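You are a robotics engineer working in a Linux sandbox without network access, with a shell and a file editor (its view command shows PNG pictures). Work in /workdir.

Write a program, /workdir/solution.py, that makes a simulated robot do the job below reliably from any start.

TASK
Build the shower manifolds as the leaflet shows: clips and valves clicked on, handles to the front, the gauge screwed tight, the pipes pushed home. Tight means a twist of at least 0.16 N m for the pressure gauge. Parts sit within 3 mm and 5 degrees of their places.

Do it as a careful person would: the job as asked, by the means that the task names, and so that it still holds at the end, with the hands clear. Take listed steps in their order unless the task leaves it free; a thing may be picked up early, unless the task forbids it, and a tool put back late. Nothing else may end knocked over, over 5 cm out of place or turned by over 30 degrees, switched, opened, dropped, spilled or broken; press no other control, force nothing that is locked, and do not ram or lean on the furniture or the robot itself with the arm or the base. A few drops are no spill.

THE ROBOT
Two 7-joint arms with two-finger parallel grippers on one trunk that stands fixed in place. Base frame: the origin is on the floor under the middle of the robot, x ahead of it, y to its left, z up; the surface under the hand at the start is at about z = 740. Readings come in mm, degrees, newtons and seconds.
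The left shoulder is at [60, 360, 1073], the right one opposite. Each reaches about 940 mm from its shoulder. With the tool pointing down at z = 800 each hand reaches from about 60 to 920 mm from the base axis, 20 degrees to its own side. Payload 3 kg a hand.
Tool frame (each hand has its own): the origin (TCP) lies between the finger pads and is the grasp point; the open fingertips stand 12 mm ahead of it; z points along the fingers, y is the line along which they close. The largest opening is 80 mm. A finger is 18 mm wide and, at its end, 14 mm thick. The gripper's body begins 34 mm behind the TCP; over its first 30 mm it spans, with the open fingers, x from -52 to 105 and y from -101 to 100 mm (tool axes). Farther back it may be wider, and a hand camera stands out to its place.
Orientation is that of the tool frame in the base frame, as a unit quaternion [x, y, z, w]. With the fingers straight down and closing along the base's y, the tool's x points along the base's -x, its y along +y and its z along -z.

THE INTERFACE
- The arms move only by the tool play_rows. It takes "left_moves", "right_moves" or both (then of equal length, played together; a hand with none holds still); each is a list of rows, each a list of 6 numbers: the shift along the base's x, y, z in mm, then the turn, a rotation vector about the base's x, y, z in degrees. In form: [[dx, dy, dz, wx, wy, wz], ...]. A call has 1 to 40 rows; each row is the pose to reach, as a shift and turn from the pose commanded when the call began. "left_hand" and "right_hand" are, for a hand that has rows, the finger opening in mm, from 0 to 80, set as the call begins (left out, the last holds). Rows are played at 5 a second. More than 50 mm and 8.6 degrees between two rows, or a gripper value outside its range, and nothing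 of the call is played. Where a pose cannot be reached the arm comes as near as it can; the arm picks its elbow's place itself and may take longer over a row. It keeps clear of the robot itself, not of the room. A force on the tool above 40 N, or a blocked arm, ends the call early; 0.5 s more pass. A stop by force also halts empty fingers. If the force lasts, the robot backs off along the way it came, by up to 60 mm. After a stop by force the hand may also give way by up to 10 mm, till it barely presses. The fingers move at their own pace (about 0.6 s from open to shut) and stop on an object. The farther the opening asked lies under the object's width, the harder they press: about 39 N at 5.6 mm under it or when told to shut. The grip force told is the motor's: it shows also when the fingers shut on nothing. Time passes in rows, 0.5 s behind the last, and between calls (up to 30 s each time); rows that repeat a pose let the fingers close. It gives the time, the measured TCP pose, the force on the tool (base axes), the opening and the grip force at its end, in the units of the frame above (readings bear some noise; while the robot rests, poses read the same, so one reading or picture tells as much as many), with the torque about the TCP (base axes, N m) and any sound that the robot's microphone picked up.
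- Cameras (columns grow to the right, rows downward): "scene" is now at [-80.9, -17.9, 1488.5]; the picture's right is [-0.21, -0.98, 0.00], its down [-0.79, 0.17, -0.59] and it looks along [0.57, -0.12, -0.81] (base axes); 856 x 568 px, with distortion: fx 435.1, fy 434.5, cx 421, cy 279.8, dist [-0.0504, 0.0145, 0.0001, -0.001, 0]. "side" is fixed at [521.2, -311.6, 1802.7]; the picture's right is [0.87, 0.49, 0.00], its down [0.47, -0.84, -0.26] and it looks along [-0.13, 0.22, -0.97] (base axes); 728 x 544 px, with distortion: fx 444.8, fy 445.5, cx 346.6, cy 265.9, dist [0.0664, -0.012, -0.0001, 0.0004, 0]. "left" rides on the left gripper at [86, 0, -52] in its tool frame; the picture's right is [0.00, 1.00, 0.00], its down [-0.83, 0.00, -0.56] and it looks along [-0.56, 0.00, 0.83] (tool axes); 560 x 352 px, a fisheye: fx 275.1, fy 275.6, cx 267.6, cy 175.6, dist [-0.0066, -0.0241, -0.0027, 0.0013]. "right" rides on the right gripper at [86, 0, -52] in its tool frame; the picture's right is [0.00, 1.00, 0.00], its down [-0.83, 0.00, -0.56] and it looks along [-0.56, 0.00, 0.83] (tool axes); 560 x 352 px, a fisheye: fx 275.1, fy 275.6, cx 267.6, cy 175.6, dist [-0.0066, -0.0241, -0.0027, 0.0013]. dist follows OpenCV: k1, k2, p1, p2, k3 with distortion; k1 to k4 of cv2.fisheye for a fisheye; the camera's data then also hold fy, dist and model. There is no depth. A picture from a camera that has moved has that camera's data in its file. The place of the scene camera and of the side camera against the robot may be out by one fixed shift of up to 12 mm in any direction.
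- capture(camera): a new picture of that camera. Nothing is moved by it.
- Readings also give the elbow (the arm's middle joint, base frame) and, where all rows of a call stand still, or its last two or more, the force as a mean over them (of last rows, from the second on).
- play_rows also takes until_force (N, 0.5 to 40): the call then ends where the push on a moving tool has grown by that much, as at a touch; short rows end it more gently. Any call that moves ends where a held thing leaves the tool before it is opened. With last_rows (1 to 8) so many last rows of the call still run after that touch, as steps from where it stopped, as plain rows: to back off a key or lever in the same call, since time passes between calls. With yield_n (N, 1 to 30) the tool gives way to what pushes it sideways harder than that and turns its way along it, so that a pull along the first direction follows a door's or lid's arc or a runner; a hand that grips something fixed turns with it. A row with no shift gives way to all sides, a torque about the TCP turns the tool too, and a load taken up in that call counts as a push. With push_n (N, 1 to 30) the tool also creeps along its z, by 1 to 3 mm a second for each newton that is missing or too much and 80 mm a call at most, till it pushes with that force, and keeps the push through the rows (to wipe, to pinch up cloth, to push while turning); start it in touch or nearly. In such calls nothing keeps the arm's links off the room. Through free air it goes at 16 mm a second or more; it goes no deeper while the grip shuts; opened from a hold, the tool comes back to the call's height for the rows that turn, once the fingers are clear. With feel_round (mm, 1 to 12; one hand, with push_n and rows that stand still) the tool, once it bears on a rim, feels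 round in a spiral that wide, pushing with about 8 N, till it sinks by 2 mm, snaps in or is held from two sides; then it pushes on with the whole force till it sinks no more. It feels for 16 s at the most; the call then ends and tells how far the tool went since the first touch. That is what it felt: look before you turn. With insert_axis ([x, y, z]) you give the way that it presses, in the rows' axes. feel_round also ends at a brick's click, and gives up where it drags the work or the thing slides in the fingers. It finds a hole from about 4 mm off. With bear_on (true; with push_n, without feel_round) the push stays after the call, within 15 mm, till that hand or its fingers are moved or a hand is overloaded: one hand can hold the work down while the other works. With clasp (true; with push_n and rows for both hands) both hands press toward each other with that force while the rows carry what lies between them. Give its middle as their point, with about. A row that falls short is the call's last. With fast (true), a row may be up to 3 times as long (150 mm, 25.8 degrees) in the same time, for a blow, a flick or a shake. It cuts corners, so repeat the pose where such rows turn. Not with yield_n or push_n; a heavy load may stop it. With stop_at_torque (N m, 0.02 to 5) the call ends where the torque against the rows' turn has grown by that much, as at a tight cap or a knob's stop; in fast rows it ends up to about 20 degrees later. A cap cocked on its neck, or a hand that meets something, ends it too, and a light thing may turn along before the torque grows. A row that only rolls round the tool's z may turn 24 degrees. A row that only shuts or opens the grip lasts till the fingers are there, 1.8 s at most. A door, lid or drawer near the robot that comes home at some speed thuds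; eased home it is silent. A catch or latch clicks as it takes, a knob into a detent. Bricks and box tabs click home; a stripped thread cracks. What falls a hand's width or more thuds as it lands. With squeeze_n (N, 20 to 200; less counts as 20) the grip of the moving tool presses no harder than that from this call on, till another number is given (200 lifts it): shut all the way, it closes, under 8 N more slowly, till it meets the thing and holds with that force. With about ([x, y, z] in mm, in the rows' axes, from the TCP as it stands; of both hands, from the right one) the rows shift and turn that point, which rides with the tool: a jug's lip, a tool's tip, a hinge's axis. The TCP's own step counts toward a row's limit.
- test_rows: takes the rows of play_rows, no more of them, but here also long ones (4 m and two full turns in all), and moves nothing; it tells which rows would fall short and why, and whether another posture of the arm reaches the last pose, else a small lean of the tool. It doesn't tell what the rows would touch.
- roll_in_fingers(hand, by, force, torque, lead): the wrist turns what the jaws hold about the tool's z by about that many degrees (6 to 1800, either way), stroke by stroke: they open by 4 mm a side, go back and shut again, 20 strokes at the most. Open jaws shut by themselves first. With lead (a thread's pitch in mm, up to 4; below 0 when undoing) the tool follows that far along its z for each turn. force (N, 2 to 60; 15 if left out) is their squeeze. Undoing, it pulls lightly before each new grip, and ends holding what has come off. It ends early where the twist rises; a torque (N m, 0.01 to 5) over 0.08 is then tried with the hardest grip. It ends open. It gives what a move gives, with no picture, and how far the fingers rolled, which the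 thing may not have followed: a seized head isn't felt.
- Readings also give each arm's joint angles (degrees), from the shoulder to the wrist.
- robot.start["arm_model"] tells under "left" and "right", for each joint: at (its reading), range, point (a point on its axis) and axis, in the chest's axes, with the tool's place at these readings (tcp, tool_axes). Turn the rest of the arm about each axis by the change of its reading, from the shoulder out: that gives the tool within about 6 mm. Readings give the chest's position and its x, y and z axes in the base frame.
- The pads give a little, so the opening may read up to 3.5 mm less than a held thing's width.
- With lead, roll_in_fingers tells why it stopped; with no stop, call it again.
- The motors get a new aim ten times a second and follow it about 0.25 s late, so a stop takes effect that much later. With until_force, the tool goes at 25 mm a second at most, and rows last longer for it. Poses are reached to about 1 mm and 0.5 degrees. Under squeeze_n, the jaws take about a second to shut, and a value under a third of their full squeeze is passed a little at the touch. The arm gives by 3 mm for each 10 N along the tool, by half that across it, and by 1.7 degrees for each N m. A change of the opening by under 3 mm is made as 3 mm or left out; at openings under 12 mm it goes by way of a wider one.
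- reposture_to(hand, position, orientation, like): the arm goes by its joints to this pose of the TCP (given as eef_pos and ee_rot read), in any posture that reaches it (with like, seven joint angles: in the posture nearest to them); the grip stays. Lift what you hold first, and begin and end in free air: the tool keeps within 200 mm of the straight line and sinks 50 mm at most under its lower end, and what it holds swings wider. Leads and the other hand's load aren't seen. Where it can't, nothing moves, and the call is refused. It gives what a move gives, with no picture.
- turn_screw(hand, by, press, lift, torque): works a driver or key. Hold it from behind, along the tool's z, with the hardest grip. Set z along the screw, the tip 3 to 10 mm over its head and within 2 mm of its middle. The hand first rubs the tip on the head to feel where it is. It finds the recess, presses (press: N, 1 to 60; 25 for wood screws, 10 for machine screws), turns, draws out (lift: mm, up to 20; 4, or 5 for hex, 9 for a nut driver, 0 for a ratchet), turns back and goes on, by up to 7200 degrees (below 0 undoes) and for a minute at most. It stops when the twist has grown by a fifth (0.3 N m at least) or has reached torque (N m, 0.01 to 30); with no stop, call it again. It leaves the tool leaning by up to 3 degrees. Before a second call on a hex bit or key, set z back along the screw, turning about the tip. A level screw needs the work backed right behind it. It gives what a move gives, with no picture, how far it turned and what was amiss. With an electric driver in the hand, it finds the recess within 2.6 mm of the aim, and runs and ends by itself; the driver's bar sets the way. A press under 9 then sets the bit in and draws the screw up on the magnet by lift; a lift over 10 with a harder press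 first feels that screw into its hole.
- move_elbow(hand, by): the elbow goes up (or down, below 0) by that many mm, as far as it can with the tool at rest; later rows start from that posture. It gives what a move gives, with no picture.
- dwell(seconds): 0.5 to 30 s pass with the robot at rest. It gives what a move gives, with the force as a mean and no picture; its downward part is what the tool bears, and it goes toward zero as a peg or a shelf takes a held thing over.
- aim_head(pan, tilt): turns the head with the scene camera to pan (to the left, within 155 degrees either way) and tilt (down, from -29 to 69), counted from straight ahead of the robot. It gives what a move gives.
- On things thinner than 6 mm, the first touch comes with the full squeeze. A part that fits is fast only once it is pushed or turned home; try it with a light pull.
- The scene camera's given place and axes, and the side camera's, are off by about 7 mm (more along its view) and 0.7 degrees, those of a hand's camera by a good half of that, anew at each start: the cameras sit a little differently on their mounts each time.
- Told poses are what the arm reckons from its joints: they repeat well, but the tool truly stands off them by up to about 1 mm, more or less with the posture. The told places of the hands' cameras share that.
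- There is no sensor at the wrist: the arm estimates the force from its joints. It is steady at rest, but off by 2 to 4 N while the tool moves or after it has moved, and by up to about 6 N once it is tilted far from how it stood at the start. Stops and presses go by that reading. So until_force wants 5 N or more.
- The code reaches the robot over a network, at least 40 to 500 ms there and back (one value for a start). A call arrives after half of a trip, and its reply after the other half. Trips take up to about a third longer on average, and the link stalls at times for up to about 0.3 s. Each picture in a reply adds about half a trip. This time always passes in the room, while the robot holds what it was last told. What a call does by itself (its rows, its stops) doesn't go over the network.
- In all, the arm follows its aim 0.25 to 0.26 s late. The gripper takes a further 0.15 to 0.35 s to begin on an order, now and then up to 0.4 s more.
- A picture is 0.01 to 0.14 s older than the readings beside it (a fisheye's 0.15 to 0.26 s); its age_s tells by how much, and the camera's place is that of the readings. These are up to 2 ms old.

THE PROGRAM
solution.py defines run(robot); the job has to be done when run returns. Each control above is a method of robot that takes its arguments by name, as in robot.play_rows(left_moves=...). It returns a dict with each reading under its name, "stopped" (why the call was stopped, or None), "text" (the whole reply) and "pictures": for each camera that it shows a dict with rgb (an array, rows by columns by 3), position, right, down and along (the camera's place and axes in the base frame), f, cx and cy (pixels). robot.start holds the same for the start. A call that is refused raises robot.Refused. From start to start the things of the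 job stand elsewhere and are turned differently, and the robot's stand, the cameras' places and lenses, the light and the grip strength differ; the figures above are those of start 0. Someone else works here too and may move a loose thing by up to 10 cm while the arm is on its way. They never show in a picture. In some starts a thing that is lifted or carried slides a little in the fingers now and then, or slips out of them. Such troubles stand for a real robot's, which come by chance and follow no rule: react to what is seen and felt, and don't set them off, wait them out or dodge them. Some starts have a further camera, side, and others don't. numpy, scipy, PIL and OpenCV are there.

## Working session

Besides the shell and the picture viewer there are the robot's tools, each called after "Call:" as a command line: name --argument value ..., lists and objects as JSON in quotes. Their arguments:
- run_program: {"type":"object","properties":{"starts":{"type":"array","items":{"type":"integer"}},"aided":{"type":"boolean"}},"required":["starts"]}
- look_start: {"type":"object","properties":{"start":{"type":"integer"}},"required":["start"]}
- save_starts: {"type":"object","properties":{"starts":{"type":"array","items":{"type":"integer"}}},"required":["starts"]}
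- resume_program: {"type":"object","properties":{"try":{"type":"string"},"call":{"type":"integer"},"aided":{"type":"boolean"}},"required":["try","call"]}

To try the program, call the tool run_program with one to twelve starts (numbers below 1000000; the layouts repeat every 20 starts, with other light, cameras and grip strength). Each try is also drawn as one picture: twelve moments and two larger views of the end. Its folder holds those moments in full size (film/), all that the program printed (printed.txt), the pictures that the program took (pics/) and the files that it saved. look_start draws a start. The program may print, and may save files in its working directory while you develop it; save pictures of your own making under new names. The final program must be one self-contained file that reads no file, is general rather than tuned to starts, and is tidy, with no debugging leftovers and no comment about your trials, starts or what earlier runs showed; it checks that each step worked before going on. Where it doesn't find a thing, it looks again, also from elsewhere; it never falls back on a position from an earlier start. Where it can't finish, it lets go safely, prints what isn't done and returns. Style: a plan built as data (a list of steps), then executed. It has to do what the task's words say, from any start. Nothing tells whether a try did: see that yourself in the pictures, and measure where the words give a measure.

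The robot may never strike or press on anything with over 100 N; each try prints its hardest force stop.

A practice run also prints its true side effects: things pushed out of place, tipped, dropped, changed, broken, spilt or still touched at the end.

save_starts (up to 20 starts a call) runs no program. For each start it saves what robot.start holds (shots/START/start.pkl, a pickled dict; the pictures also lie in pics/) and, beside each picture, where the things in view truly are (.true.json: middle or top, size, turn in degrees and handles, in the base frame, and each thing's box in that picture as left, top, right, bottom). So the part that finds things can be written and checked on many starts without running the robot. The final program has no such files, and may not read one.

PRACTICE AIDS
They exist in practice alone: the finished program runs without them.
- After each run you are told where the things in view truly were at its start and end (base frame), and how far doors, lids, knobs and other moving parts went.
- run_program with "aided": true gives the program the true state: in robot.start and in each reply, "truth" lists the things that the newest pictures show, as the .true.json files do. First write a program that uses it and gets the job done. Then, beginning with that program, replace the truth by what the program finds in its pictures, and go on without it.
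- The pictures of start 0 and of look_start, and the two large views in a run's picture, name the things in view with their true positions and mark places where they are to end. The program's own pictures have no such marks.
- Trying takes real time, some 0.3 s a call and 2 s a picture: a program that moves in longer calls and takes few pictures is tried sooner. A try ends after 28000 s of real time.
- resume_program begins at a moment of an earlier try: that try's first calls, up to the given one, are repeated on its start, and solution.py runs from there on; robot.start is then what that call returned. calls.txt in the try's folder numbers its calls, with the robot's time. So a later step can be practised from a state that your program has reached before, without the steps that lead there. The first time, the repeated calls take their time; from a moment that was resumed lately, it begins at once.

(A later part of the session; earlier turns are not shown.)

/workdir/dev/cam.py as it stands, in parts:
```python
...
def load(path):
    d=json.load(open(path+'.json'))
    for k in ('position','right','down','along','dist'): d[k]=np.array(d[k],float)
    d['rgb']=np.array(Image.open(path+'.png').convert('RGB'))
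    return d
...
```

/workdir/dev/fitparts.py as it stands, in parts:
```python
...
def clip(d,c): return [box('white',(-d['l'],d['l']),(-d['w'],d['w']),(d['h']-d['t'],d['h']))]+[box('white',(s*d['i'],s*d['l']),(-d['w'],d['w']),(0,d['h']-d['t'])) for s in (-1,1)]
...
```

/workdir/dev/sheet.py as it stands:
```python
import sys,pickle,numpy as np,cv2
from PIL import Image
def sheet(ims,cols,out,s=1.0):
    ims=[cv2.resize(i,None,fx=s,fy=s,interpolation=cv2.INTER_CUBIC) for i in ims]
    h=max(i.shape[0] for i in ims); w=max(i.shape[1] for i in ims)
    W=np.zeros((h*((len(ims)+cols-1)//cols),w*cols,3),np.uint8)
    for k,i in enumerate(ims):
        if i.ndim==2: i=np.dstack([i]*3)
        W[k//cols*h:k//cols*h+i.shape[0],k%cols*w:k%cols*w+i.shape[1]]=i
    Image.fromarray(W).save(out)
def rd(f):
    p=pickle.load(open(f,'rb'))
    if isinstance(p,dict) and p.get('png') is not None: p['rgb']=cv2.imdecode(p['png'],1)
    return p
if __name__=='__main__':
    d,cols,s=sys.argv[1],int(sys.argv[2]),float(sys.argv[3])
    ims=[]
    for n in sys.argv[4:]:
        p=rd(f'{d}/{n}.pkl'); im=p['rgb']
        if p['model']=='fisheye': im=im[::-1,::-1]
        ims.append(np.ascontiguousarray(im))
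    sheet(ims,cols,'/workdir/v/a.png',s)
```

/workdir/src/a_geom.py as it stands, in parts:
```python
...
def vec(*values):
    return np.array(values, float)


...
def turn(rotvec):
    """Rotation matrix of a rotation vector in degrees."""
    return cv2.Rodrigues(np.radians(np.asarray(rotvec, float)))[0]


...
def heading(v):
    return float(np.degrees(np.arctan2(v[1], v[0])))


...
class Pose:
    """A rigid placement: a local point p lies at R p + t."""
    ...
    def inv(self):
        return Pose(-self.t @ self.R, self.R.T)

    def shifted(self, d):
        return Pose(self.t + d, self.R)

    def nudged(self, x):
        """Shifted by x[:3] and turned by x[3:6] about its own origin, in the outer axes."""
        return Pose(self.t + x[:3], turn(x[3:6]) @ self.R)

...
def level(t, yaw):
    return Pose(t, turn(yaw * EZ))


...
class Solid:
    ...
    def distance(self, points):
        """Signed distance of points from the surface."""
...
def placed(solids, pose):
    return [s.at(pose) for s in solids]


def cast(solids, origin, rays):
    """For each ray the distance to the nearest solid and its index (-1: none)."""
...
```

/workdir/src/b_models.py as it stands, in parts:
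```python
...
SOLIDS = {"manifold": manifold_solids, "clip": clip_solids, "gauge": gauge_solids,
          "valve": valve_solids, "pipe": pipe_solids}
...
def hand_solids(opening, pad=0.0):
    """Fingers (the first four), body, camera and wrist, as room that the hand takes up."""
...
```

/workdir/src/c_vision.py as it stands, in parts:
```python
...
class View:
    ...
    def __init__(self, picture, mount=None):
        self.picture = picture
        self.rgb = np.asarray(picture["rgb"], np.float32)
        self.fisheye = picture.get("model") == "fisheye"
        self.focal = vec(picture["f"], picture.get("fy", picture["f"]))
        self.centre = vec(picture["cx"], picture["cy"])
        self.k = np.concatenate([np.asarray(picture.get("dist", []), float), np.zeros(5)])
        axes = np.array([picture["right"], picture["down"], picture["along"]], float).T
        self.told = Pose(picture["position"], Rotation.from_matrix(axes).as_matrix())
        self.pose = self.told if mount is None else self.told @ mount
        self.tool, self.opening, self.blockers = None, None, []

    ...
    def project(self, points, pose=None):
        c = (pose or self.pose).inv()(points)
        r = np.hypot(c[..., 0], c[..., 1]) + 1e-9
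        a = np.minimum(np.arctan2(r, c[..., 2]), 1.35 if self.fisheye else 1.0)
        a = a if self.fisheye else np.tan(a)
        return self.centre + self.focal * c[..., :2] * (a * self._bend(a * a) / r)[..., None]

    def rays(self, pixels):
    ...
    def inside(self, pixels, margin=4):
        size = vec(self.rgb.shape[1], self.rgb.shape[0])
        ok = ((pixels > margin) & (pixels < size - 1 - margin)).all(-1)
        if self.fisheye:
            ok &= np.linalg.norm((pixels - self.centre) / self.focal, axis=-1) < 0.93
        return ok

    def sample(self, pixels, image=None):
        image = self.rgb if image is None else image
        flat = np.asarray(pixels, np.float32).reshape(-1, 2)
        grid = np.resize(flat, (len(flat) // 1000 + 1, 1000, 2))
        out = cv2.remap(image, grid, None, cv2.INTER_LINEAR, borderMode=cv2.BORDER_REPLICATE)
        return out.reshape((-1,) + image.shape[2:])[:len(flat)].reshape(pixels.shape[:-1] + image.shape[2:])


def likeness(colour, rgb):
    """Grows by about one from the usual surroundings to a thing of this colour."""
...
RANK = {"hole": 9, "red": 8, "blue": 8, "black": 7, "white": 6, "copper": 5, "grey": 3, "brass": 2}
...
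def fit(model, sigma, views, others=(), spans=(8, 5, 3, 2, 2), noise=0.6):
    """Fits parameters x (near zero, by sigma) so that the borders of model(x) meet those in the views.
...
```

View /workdir/v/a.png

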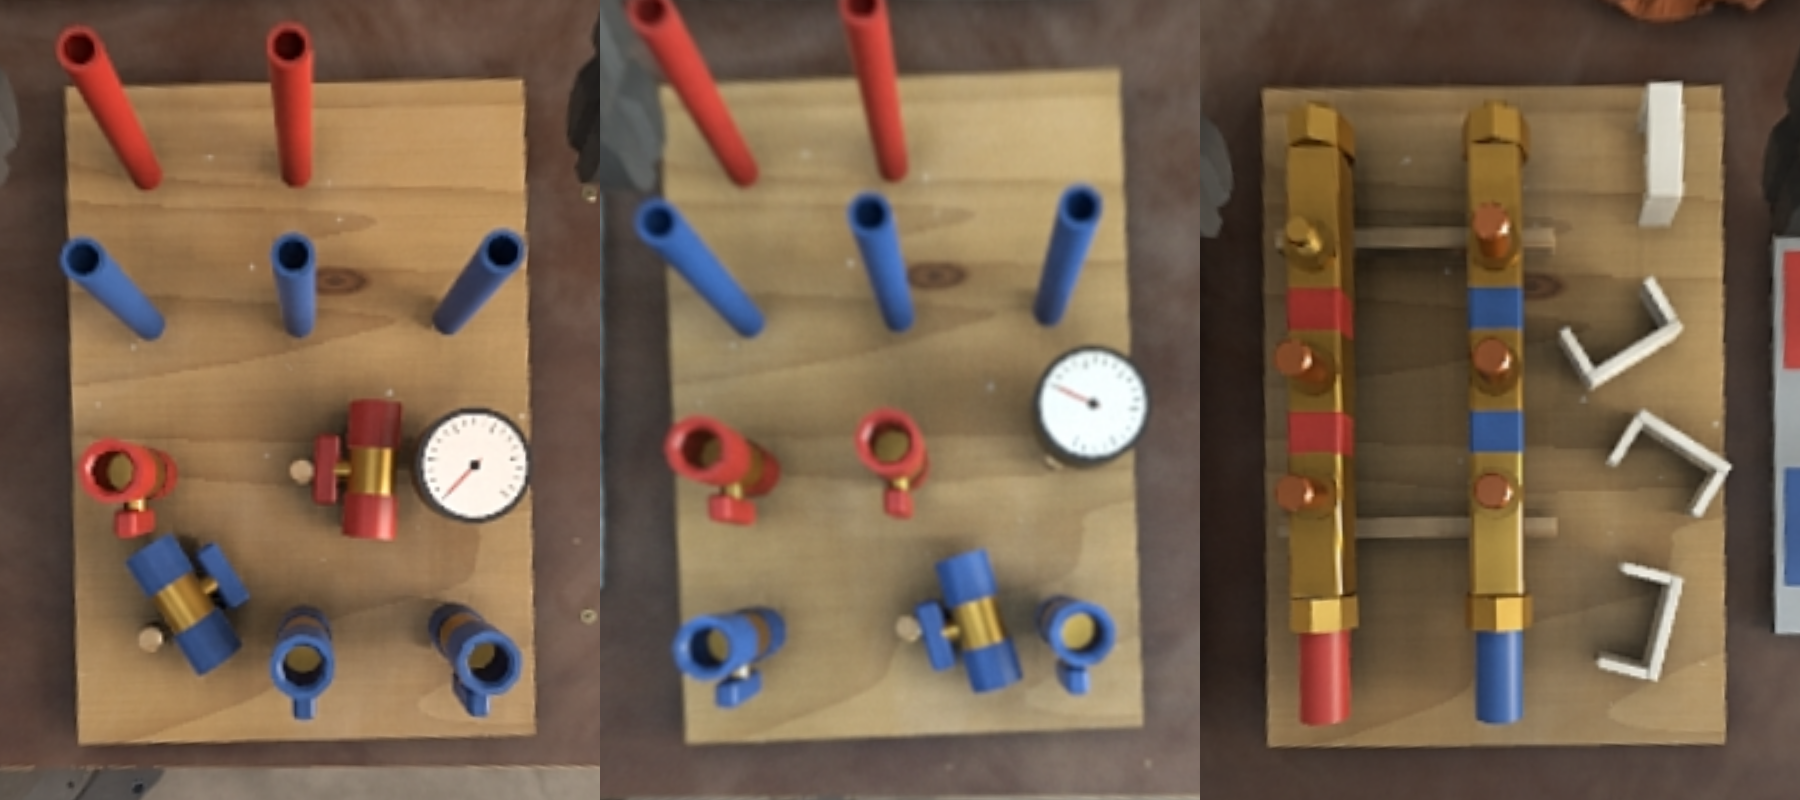

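```bash
cd /workdir; cat > src/e_find.py <<'EOF'
# ---------------------------------------------------------------- finding things

class Part:
    def __init__(self, kind, colour, pose, score=0.0):
        self.kind, self.colour, self.pose, self.score = kind, colour, pose, score
        self.shape = SOLIDS[kind](colour)
        self.fitted = False

    @property
    def solids(self):
        return placed(self.shape, self.pose)

    @property
    def middle(self):
        return self.pose(MIDDLE[self.kind])

    def __str__(self):
        return f"{self.colour} {self.kind}" if self.kind in ("manifold", "valve", "pipe") else self.kind


MIDDLE = {"manifold": (0, 0, 12), "clip": (0, 0, 18), "gauge": (0, 0, 30), "valve": (0, 0, 32), "pipe": (0, 0, 45)}

# Points of each part that show its colour, and points next to them that do not.
PROBES = {
    "manifold": ([(x, 0, 14) for x in (-152, -138, -124)] + [(x, y, 22) for x in (-27.5, 27.5) for y in (-7, 7)],
                 [(x, 0, 22) for x in (-170, -100, -70, 0, 60)]),
    "clip": ([(x, y, 27.5) for x in (-21, -10, 0, 10, 21) for y in (-3, 3)]
             + [(x, y, z) for x in (-23, 23) for z in (4, 11, 18) for y in (-3, 3)],
             [(x, 0, 8) for x in (-8, 8)] + [(x, 0, 28) for x in (-35, 35)]),
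    "gauge": ([(x, y, 45.8) for x in (-13, 0, 13) for y in (-13, 0, 13) if x or y],
              [(x, y, 45.8) for x, y in ((-26, 0), (26, 0), (0, 26), (0, -26))]),
    "valve": ([(x, y, z) for x, y in ((-6, -6), (-6, 6), (6, -6), (6, 6)) for z in (4, 15, 49, 60)]
              + [(-23, 0, z) for z in (20, 26, 32, 38, 44)], [(5, 0, 32), (0, 0, -14), (0, 0, 78)]),
    "pipe": ([(0, 0, z) for z in range(4, 90, 9)], [(x, y, 84) for x, y in ((-14, 0), (14, 0), (0, 14), (0, -14))]),
}
GAUGE_BACK = ([(x, y, 32) for x, y in ((-19, 0), (19, 0), (0, 19), (0, -19), (13, 13), (-13, 13), (13, -13), (-13, -13))],
              [(0, 0, 3)] + [(x, y, 36) for x, y in ((-34, 0), (34, 0), (0, 34), (0, -34))])


def rest(kind, rotation):
    """The part turned by the rotation vector, its lowest point at height 0 and its middle over the origin."""
    R = turn(rotation[0]) @ turn(rotation[1]) if len(rotation) == 2 else turn(rotation)
    depth = max(-s.pose.t[2] + (np.hypot(*s.pose.R[2, :2]) * s.half[0] + abs(s.pose.R[2, 2]) * s.half[2] if s.round
                                else np.abs(s.pose.R[2]) @ s.half) for s in placed(SOLIDS[kind]("red"), Pose(R=R)))
    middle = R @ MIDDLE[kind]
    return Pose((-middle[0], -middle[1], depth), R)


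# The ways a part can rest, each with the turn about the vertical after which it looks the same.
RESTS = {
    "manifold": [(rest("manifold", (0, 0, 0)), 360), (rest("manifold", (90, 0, 0)), 360), (rest("manifold", (-90, 0, 0)), 360)],
    "clip": [(rest("clip", (0, 0, 0)), 180), (rest("clip", (90, 0, 0)), 360), (rest("clip", (180, 0, 0)), 180),
             (rest("clip", (0, 90, 0)), 360)],
    "gauge": [(rest("gauge", (0, 0, 0)), 0), (rest("gauge", (180, 0, 0)), 0), (rest("gauge", (90, 0, 0)), 360),
              (rest("gauge", (61, 0, 0)), 360)],
    "valve": [(rest("valve", (0, 0, 0)), 360), (rest("valve", ((90, 0, 0), (0, 0, 18))), 360)],
    "pipe": [(rest("pipe", (0, 0, 0)), 0), (rest("pipe", (90, 0, 0)), 180)],
}


def colour_map(view, colour):
    """How much each pixel looks like the colour, from 0 to 1; NaN where the hand hides the room."""
    if colour not in view.maps:
        rgb = cv2.GaussianBlur(view.rgb, (0, 0), 0.7)
        r, g, b = rgb[..., 0], rgb[..., 1], rgb[..., 2]
        if colour in ("white", "black"):
            light = likeness(colour, rgb)
            out = np.clip(1.6 * cv2.morphologyEx(light, cv2.MORPH_TOPHAT, np.ones((61, 61))) - 0.4, 0, 1)
            out *= np.clip((rgb.min(2) / (rgb.max(2) + 1) - 0.58) / 0.14, 0, 1)
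        elif colour == "wood":
            out = np.clip(((g - b) / (g + b + 12) - 0.07) / 0.05, 0, 1) * np.clip((g / (r + 1) - 0.6) / 0.06, 0, 1)
        elif colour == "cloth":
            out = np.clip(((r - g) / (r + g + 12) - 0.18) / 0.06, 0, 1)
        else:
            out = likeness(colour, rgb)
        if "hidden" not in view.maps:
            grid = np.stack(np.meshgrid(np.arange(0, rgb.shape[1], 4), np.arange(0, rgb.shape[0], 4)), -1) + 1.5
            hidden = cast(view.blockers, view.pose.t, view.rays(grid).reshape(-1, 3))[1].reshape(grid.shape[:2]) >= 0
            hidden = np.kron(hidden | ~view.inside(grid, 1), np.ones((4, 4), bool))
            view.maps["hidden"] = hidden[:rgb.shape[0], :rgb.shape[1]]
        view.maps[colour] = np.where(view.maps["hidden"], np.nan, out).astype(np.float32)
    return view.maps[colour]


class Grid:
    """A patch of the room, seen from above in level slices."""

    def __init__(self, views, centre, half, cell=2.0):
        self.views, self.cell, self.slices = views, cell, {}
        axes = [c + np.arange(-h, h, cell) for c, h in zip(centre, half)]
        self.xy = np.stack(np.meshgrid(*axes, indexing="ij"), -1)

    def seen(self, colour, z):
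        """The colour at this height in each view."""
        points = np.dstack([self.xy, np.full(self.xy.shape[:2], z)])
        return np.array([v.sample(v.project(points), colour_map(v, colour)) for v in self.views])

    def agreed(self, colour, z):
        """The colour at this height as far as the views agree on it."""
        key = (colour, round(z / 3))
        if key not in self.slices:
            seen = self.seen(colour, 3.0 * key[1])
            count = (~np.isnan(seen)).sum(0)
            mean = np.nansum(seen, 0) / np.maximum(count, 1)
            least = np.nan_to_num(np.fmin.reduce(seen, 0))
            self.slices[key] = ((mean + least) / 2 * np.where(count < min(2, len(seen)), 0.8, 1)).astype(np.float32)
        return self.slices[key]

    def match(self, colour, points):
        """For each place of the origin, the mean colour at the points."""
        total = np.zeros(self.xy.shape[:2], np.float32)
        n, m = total.shape
        for x, y, z in points:
            i, j = round(x / self.cell), round(y / self.cell)
            if abs(i) < n and abs(j) < m:
                total[max(0, -i):n - max(0, i), max(0, -j):m - max(0, j)] += \
                    self.agreed(colour, z)[max(0, i):n + min(0, i), max(0, j):m + min(0, j)]
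        return total / len(points)


def guesses(grid, kind, colour, floors, limit):
    """Likely poses of such parts on any of the floors, the best first."""
    found = []
    for resting, period in RESTS[kind]:
        probes = [(colour,) + PROBES[kind]]
        if kind == "gauge":
            probes = [("white",) + PROBES[kind]] * int(resting.R[2, 2] > 0.3) or [("black",) + GAUGE_BACK]
        best = np.zeros(grid.xy.shape[:2], np.float32)
        choice, poses = np.zeros(best.shape, int), []
        for z in floors:
            for yaw in np.arange(0, period or 1, 3 if kind == "manifold" else 9):
                poses.append(level((0, 0, z), yaw) @ resting)
                for shown, on, off in probes:
                    score = grid.match(shown, poses[-1](on)) - 0.5 * grid.match(shown, poses[-1](off))
                    choice[score > best] = len(poses) - 1
                    best = np.maximum(best, score)
        peaks = np.argwhere((best > 0.3) & (best == ndimage.maximum_filter(best, 13)))
        last = []
        for i, j in sorted(peaks.tolist(), key=lambda p: -best[p[0], p[1]]):
            if len(last) < limit and all(np.hypot(i - a, j - b) > 6 for a, b in last):
                last.append((i, j))
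                found.append((best[i, j], poses[choice[i, j]].shifted(vec(*grid.xy[i, j], 0))))
    return sorted(found, key=lambda f: -f[0])


def refine(part, views, others, shift=4.0, lift=2.0, lean=1.0, spin=6.0, spans=(7, 4, 3, 2)):
    """The part's pose that best meets the views, and the share of its borders that show there."""
    centre = Pose(part.middle)
    local = centre.inv() @ part.pose

    def model(x):
        solids = placed(part.shape, centre.nudged(x) @ local)
        return [(v.pose, solids) for v in views]

    near = [s for s in others if s.distance(centre.t) < 220]
    x, share, count, _ = fit(model, (shift, shift, lift, lean, lean, spin), views, near, spans)
    return centre.nudged(x) @ local, share * min(1.0, count / 40)


def surface_points(solids, step=5.0):
    """Points spread over the edges and faces of the solids."""
    points = []
    for s in solids:
        axes = [np.linspace(-1, 1, int(2 * h / step) + 2) for h in s.half]
        u = np.stack(np.meshgrid(*axes, indexing="ij"), -1).reshape(-1, 3)
        u = u[np.abs(u).max(1) == 1]
        if s.round:
            u[:, :2] *= (np.abs(u[:, :2]).max(1) / (np.linalg.norm(u[:, :2], axis=1) + 1e-9))[:, None]
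        points.append(s.pose(u * s.half))
    return np.vstack(points)


def clearance(points, solids, far=60.0):
    """The least distance from the points to the solids, or far if it is more."""
    lo, hi = points.min(0), points.max(0)
    for s in solids:
        extent = np.abs(s.pose.R) @ s.half
        if (np.maximum(lo - s.pose.t, s.pose.t - hi) - extent).max() < far:
            near = points[(np.abs(points - s.pose.t) < extent + max(far, 0)).all(1)]
            if len(near):
                far = min(far, float(s.distance(near).min()))
    return far


def detect(views, centre, half, wanted, floors, others):
    """The parts of the wanted sorts, {(kind, colour): number}, that the views show in a patch of the room."""
    grid = Grid(views, centre, half)
    candidates = []
    for (kind, colour), number in wanted.items():
        for match, pose in guesses(grid, kind, colour, floors[kind], number + 2)[:2 * number + 4]:
            part = Part(kind, colour, pose)
            part.pose, share = refine(part, views, others, lean=2.0)
            part.score = share + 0.3 * min(match, 0.8)
            if share > 0.4:
                candidates.append(part)
            elif share > 0.3: log("    weak", part, part.middle, part.pose.R[2], round(share, 2), round(float(match), 2))  #DEV
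    found = []
    for part in sorted(candidates, key=lambda p: -p.score):
        same = sum((p.kind, p.colour) == (part.kind, part.colour) for p in found)
        taken = [s for p in found for s in p.solids] + [s for s in others if s.colour in RANK]
        if same < wanted[part.kind, part.colour] and clearance(surface_points(part.solids), taken) > -3:
            found.append(part)
        else: log("    left out", part, part.middle, part.pose.R[2], round(part.score, 2))  #DEV
    return found


EOF
sed -i 's/self.tool, self.opening, self.blockers = None, None, \[\]/self.tool, self.opening, self.blockers, self.maps = None, None, [], {}/' src/c_vision.py
sed -i 's/\[a-d\]_/[a-y]_/' dev/dv.py; cat >> dev/dv.py <<'EOF'
log=print
_ld2=ld
def ld(run,name,mount=None):
    p=rd(f'/workdir/runs/{run}/{name}.pkl')
    if mount is None and 'mount' in p: mount=Pose(*p['mount'])
    v=_ld2(run,name,mount); v.blockers=placed(hand_solids(v.opening,1.5)[:5],v.tool); v.name=name; return v
EOF
cd dev; cat > tdet.py <<'EOF'
from dv import *
import time
for run,pre,c in (('004_start7','rt',(420,-460)),('004_start15','rt',(535,-385)),('004_start7','lt',(460,200))):
    m=pickle.load(open(f'cal_{run}_{pre[0]}.pkl','rb')); V=[ld(run,f'{pre}{k}',Pose(m[0],m[1])) for k in (0,1,3)]
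    W={('gauge','black'):1,('valve','red'):2,('valve','blue'):3,('pipe','red'):2,('pipe','blue'):3} if pre=='rt' else {('manifold','red'):1,('manifold','blue'):1,('clip','white'):4}
    t0=time.time()
    F=detect(V,c,(220,170),W,{k:([752,759] if k=='manifold' else [741,752]) for k in SOLIDS},[])
    print(run,pre,time.time()-t0)
    for p in F: print(p,p.middle,p.pose.R[2],round(heading(p.pose.R[:,0]),1),round(p.score,2))
EOF
python3 tdet.py
```

```text
    weak gauge [ 403.4  -553.38  770.59] [-0.01  0.87  0.49] 0.33 0.9
    weak red valve [ 551.   -369.32  782.9 ] [-0.    0.01  1.  ] 0.3 0.57
    weak red pipe [ 558.45 -370.85  759.44] [-0.    1.   -0.01] 0.3 0.74
004_start7 rt 2.0656754970550537
blue pipe [ 457.96 -384.27  796.98] [ 0. -0.  1.] -0.0 1.23
red pipe [ 532.92 -383.    797.07] [0. 0. 1.] -0.0 1.22
gauge [ 385.86 -535.53  781.88] [ 0. -0.  1.] -0.0 1.16
blue pipe [ 459.31 -459.28  796.75] [ 0. -0.  1.] -0.0 1.16
blue valve [ 321.2  -404.32  764.78] [ 0.29  0.96 -0.01] 122.8 1.11
red valve [ 384.38 -494.61  764.76] [ 0.28  0.96 -0.02] -93.8 1.08
blue pipe [ 460.9  -534.34  796.37] [0. 0. 1.] 0.0 1.03
blue valve [ 304.68 -462.01  783.63] [0.01 0.   1.  ] -0.5 0.87
    weak gauge [ 543.45 -476.8   776.17] [0.   0.87 0.49] 0.36 0.88
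    weak red pipe [ 682.83 -288.72  760.93] [-0.  1.  0.] 0.38 0.7
004_start15 rt 2.1091487407684326
red pipe [ 650.38 -305.96  796.18] [-0.01  0.    1.  ] 0.0 1.23
blue pipe [ 574.49 -309.14  796.84] [ 0. -0.  1.] 0.0 1.22
blue pipe [ 577.26 -384.39  796.91] [ 0. -0.  1.] 0.0 1.16
gauge [ 521.64 -472.33  782.28] [ 0.03 -0.01  1.  ] -0.0 1.14
blue pipe [ 580.13 -459.47  796.94] [ 0.01 -0.01  1.  ] 0.0 1.11
red pipe [ 652.69 -381.38  796.58] [-0.    0.01  1.  ] -0.0 1.11
blue valve [ 425.9  -424.23  764.3 ] [ 0.27  0.96 -0.03] -73.9 1.08
red valve [ 499.36 -311.83  782.6 ] [-0.02 -0.    1.  ] -129.0 1.05
blue valve [ 419.4  -314.22  780.81] [-0.01  0.    1.  ] -96.3 1.0
red valve [ 503.09 -386.86  780.48] [-0.01 -0.    1.  ] -144.4 0.83
    weak clip [572.54 124.18 760.31] [-0.01  1.    0.  ] 0.32 0.78
    left out red manifold [466.34 281.16 773.94] [-0.    1.   -0.08] 0.82
    left out clip [432.46 113.98 756.46] [-0.    0.01  1.  ] 0.73
    left out clip [483.94 138.66 764.45] [-0.01 -0.01 -1.  ] 0.72
    left out blue manifold [466.94 199.35 774.05] [-0.    1.    0.02] 0.7
    left out clip [350.57 128.9  769.41] [-0.   -0.01  1.  ] 0.68
004_start7 lt 1.9751770496368408
clip [572.44 123.09 770.33] [-0.01 -0.01  1.  ] 0.2 1.15
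clip [488.5  139.48 759.94] [-0.01  1.    0.03] -58.5 1.09
red manifold [466.29 281.49 774.08] [0.   0.02 1.  ] 0.5 1.09
blue manifold [466.98 199.8  773.9 ] [ 0.   -0.01  1.  ] 0.2 1.08
clip [429.41 115.94 759.57] [-0.    1.   -0.02] 57.8 1.0
clip [350.62 129.41 760.61] [-0.04  1.    0.02] -14.6 0.95
```

```bash
cd /workdir && ls && ls src dev runs && wc -l src/* dev/*.py dev/*.sh && cat src/a_geom.py src/b_models.py
```

```text
__pycache__
dev
pics
runs
shots
solution.py
src
start0
v
dev:
base.py
cal_004_start15_r.pkl
cal_004_start7_l.pkl
cal_004_start7_r.pkl
cam.py
dv.py
e1.py
e2.py
e3.py
e4.py
fitfing.py
fitparts.py
fitplate.py
hooks.py
lg.sh
mk.sh
sheet.py
tdet.py

runs:
002_start0
003_start0
004_start15
004_start7
005_start0
006_start0

src:
a_geom.py
b_models.py
c_vision.py
d_arm.py
e_find.py
  167 src/a_geom.py
  100 src/b_models.py
  163 src/c_vision.py
  163 src/d_arm.py
  206 src/e_find.py
   43 dev/base.py
   47 dev/cam.py
   34 dev/dv.py
   24 dev/e1.py
   12 dev/e2.py
   17 dev/e3.py
   22 dev/e4.py
   22 dev/fitfing.py
   54 dev/fitparts.py
   43 dev/fitplate.py
   13 dev/hooks.py
   22 dev/sheet.py
    9 dev/tdet.py
    2 dev/lg.sh
    5 dev/mk.sh
 1168 total
import cv2
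import numpy as np
from scipy import ndimage
from scipy.spatial.transform import Rotation

# ---------------------------------------------------------------- poses

EX, EY, EZ = np.eye(3)
DOWN = np.diag([-1.0, 1.0, -1.0])


def vec(*values):
    return np.array(values, float)


def unit(v):
    return v / (np.linalg.norm(v, axis=-1, keepdims=True) + 1e-12)


def turn(rotvec):
    """Rotation matrix of a rotation vector in degrees."""
    return cv2.Rodrigues(np.radians(np.asarray(rotvec, float)))[0]


def rotvec(R):
    return Rotation.from_matrix(R).as_rotvec(degrees=True)


def angle(u, v):
    return float(np.degrees(np.arccos(np.clip(unit(u) @ unit(v), -1, 1))))


def heading(v):
    return float(np.degrees(np.arctan2(v[1], v[0])))


def wrap(a, period=360.0):
    return (a + period / 2) % period - period / 2


class Pose:
    """A rigid placement: a local point p lies at R p + t."""

    def __init__(self, t=(0, 0, 0), R=None):
        self.t = np.array(t, float)
        self.R = np.eye(3) if R is None else np.array(R, float)

    def __matmul__(self, other):
        return Pose(self(other.t), self.R @ other.R)

    def __call__(self, points):
        return np.asarray(points, float) @ self.R.T + self.t

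    def inv(self):
        return Pose(-self.t @ self.R, self.R.T)

    def shifted(self, d):
        return Pose(self.t + d, self.R)

    def nudged(self, x):
        """Shifted by x[:3] and turned by x[3:6] about its own origin, in the outer axes."""
        return Pose(self.t + x[:3], turn(x[3:6]) @ self.R)

    def gap(self, other):
        """Distance in mm and angle in degrees to another pose."""
        return float(np.linalg.norm(self.t - other.t)), float(np.linalg.norm(rotvec(self.R @ other.R.T)))


def level(t, yaw):
    return Pose(t, turn(yaw * EZ))


# ---------------------------------------------------------------- shapes

class Solid:
    """A box, or a cylinder along its own z, with half sizes and a colour."""

    def __init__(self, is_round, colour, pose, half):
        self.round, self.colour, self.pose, self.half = is_round, colour, pose, np.array(half, float)

    def at(self, pose):
        return Solid(self.round, self.colour, pose @ self.pose, self.half)

    def hit(self, origin, rays):
        """Distance along each ray to the solid, inf where it misses."""
        o = (origin - self.pose.t) @ self.pose.R / self.half
        d = rays @ self.pose.R / self.half
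        d = np.where(np.abs(d) < 1e-9, 1e-9, d)
        a, b = (-1 - o) / d, (1 - o) / d
        near, far = np.minimum(a, b), np.maximum(a, b)
        if self.round:
            qa = d[:, 0] ** 2 + d[:, 1] ** 2
            qb = d[:, :2] @ o[:2]
            disc = qb * qb - qa * (o[:2] @ o[:2] - 1)
            root = np.sqrt(np.maximum(disc, 0))
            near = np.where(disc > 0, np.maximum((-qb - root) / qa, near[:, 2]), np.inf)
            far = np.minimum((-qb + root) / qa, far[:, 2])
        else:
            near, far = near.max(1), far.min(1)
        return np.where((near <= far) & (near > 0), near, np.inf)

    def distance(self, points):
        """Signed distance of points from the surface."""
        q = np.abs((points - self.pose.t) @ self.pose.R)
        if self.round:
            q = np.stack([np.hypot(q[..., 0], q[..., 1]), q[..., 2]], -1) - self.half[1:]
        else:
            q = q - self.half
        return np.linalg.norm(np.maximum(q, 0), axis=-1) + np.minimum(q.max(-1), 0)

    def edges(self, eye, step):
        """Points (in units of the half sizes) and tangents of the lines that may show from eye."""
        def spread(half):
            n = int(np.clip(round(2 * half / step), 1, 40))
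            return (np.arange(n) + 0.5) * 2 / n - 1

        points, tangents = [], []
        if self.round:
            a = np.pi * spread(np.pi * self.half[0])
            for z in (-1, 1):
                points.append(np.stack([np.cos(a), np.sin(a), 0 * a + z], 1))
                tangents.append(np.stack([-np.sin(a), np.cos(a), 0 * a], 1))
            e = (eye - self.pose.t) @ self.pose.R
            ratio = self.half[0] / (np.hypot(e[0], e[1]) + 1e-9)
            z = spread(self.half[2])
            for side in (-1, 1) if ratio < 0.9 else ():
                b = np.arctan2(e[1], e[0]) + side * np.arccos(ratio)
                points.append(np.stack([0 * z + np.cos(b), 0 * z + np.sin(b), z], 1))
                tangents.append(np.tile(EZ, (len(z), 1)))
        else:
            for k in range(3):
                s = spread(self.half[k])
                for u, v in ((-1, -1), (-1, 1), (1, -1), (1, 1)):
                    points.append(np.roll(np.stack([s, 0 * s + u, 0 * s + v], 1), k, 1))
                    tangents.append(np.tile(np.eye(3)[k], (len(s), 1)))
        return np.vstack(points), np.vstack(tangents) @ self.pose.R.T


def box(colour, xs, ys, zs):
    lo, hi = np.sort([xs, ys, zs], 1).T
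    return Solid(False, colour, Pose((lo + hi) / 2), (hi - lo) / 2)


def rod(colour, radius, span, axis=2, at=(0, 0, 0)):
    direction = np.eye(3)[axis]
    pose = Pose(vec(*at) + direction * np.mean(span), np.roll(np.eye(3), 2 - axis, 1))
    return Solid(True, colour, pose, (radius, radius, abs(span[1] - span[0]) / 2))


def placed(solids, pose):
    return [s.at(pose) for s in solids]


def cast(solids, origin, rays):
    """For each ray the distance to the nearest solid and its index (-1: none)."""
    depth, index = np.full(len(rays), np.inf), np.full(len(rays), -1)
    for i, s in enumerate(solids):
        to = s.pose.t - origin
        reach = to @ to - s.half @ s.half
        pick = np.flatnonzero(rays @ to > np.sqrt(reach)) if reach > 0 else np.arange(len(rays))
        if len(pick):
            d = s.hit(origin, rays[pick])
            nearer = d < depth[pick]
            depth[pick[nearer]], index[pick[nearer]] = d[nearer], i
    return depth, index


# ---------------------------------------------------------------- the things

ROW_X = {"red": 55.0, "blue": -55.0}
CRADLE_Y = (92.0, -92.0)
SEAT_Z = 14.0
BAR = 24.0
PITCH = 55.0
PORT_Z = 28.0
STUB_TOP = 48.0
BOARD = 6.0


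def plate_solids():
    """Origin in the middle of the top face, x from the cold row to the hot row."""
    cradle = [box("black", (-12.65, 12.65), (-8.05, 8.05), (0, 13.75))]
    for a in (-1, 1):
        cradle.append(box("black", (a * 12.65, a * 20.4), (-8.05, 8.05), (0, 37)))
        cradle += [box("black", (a * 20.4, a * 26), (b * 8.6, b * 12.4), (0, 28.5)) for b in (-1, 1)]
    solids = [box("grey", (-109.7, 109.7), (-169.8, 169.8), (-0.5, 0)),
              box("unseen", (-109.6, 109.6), (-169.7, 169.7), (-BOARD, -0.5))]
    for colour, x in ROW_X.items():
        solids.append(box(colour, (x - 30.1, x + 30.1), (124.9, 165.4), (0, 0.05)))
        for y in CRADLE_Y:
            solids += placed(cradle, Pose((x, y, 0)))
    return solids


def manifold_solids(colour):
    """Origin under the middle port, x from the coloured inlet to the closed end."""
    axis = (0, 0, BAR / 2)
    solids = [box("brass", (-104.5, 104.5), (-11.7, 11.7), (0.3, BAR - 0.3)), rod(colour, 10.9, (-157.7, -118), 0, axis),
              rod("unseen", 14.6, (-118, -104.5), 0, axis), rod("unseen", 14.6, (104.5, 117), 0, axis)]
    for x in (-PITCH / 2, PITCH / 2):
        solids.append(box(colour, (x - 9.2, x + 9.2), (-12, 12), (0, BAR)))
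    for x in (-PITCH, 0, PITCH):
        solids.append(rod("brass", 11, (BAR - 0.3, PORT_Z), 2, (x, 0, 0)))
        stud = colour == "red" and x > 0
        solids.append(rod("brass", 5, (PORT_Z, 40), 2, (x, 0, 0)) if stud
                      else rod("copper", 7.3, (PORT_Z, STUB_TOP - 0.4), 2, (x, 0, 0)))
    return solids


def clip_solids(colour):
    """Origin between the feet, x along the bridge."""
    legs = [box(colour, (s * 21.5, s * 25.1), (-7.7, 7.7), (0.2, 25)) for s in (-1, 1)]
    return legs + [box(colour, (-25.1, 25.1), (-7.7, 7.7), (25, 29.8))]


def gauge_solids(colour):
    """Origin under the nut."""
    return [rod(colour, 24.8, (26, 45.8)), rod("white", 22.1, (45, 45.85)), rod("brass", 10.5, (0, 26))]


def valve_solids(colour):
    """Origin in the lower mouth, the handle toward -x; both ends are alike."""
    return [rod(colour, 12.7, (0.2, 21.3)), rod(colour, 12.7, (42.7, 63.8)), rod("brass", 11.4, (21.3, 42.7)),
            rod("hole", 8.1, (0.15, 1)), rod("hole", 8.1, (63, 63.85)), rod("brass", 3, (-18, -10), 0, (0, 0, 32)),
            box(colour, (-27.2, -17.3), (-4.2, 4.2), (16.1, 47.9))]


def pipe_solids(colour):
    """Origin in the lower mouth."""
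    return [rod(colour, 7.75, (0, 90)), rod("hole", 5.3, (-0.05, 1)), rod("hole", 5.3, (89, 90.05))]


SOLIDS = {"manifold": manifold_solids, "clip": clip_solids, "gauge": gauge_solids,
          "valve": valve_solids, "pipe": pipe_solids}
PLATE = plate_solids()

# ---------------------------------------------------------------- the hand

CAMERA = Pose((86, 0, -52), Rotation.from_matrix([[0, -0.8268, -0.5625], [1, 0, 0], [0, -0.5625, 0.8268]]).as_matrix())


def pad_solids(opening):
    """The finger ends as the hand's camera sees them."""
    solids = []
    for s in (-1, 1):
        def across(a, b):
            return s * (opening / 2 + a), s * (opening / 2 + b)

        solids += [box("black", (-10.1, 9), across(0.6, 8.9), (-5.6, 8.6)),
                   box("white", (-10.1, 9), across(8.9, 13.8), (-5.6, 8.6)),
                   box("unseen", (-10, 8), across(-1, 1.5), (-6, 11)),
                   box("unseen", (-10, 10), across(10.5, 30), (-40, -7))]
    return solids


def hand_solids(opening, pad=0.0):
    """Fingers (the first four), body, camera and wrist, as room that the hand takes up."""
    solids = []
    for s in (-1, 1):
        o = opening / 2
        solids += [box("unseen", (-9.5 - pad, 9.5 + pad), (s * (o - pad), s * (o + 14 + pad)), (-9 - pad, 10 + pad)),
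                   box("unseen", (-10.5, 10.5), (s * (o + 6), s * (o + 26)), (-34, -9))]
    return solids + [box("unseen", (-22, 22), (-101, 101), (-100, -34)), box("unseen", (-53, -22), (-20, 20), (-92, -46)),
                     box("unseen", (68, 106), (-17, 17), (-72, -34)), box("unseen", (22, 75), (-7, 7), (-92, -58)),
                     rod("unseen", 52, (-260, -100))]
```

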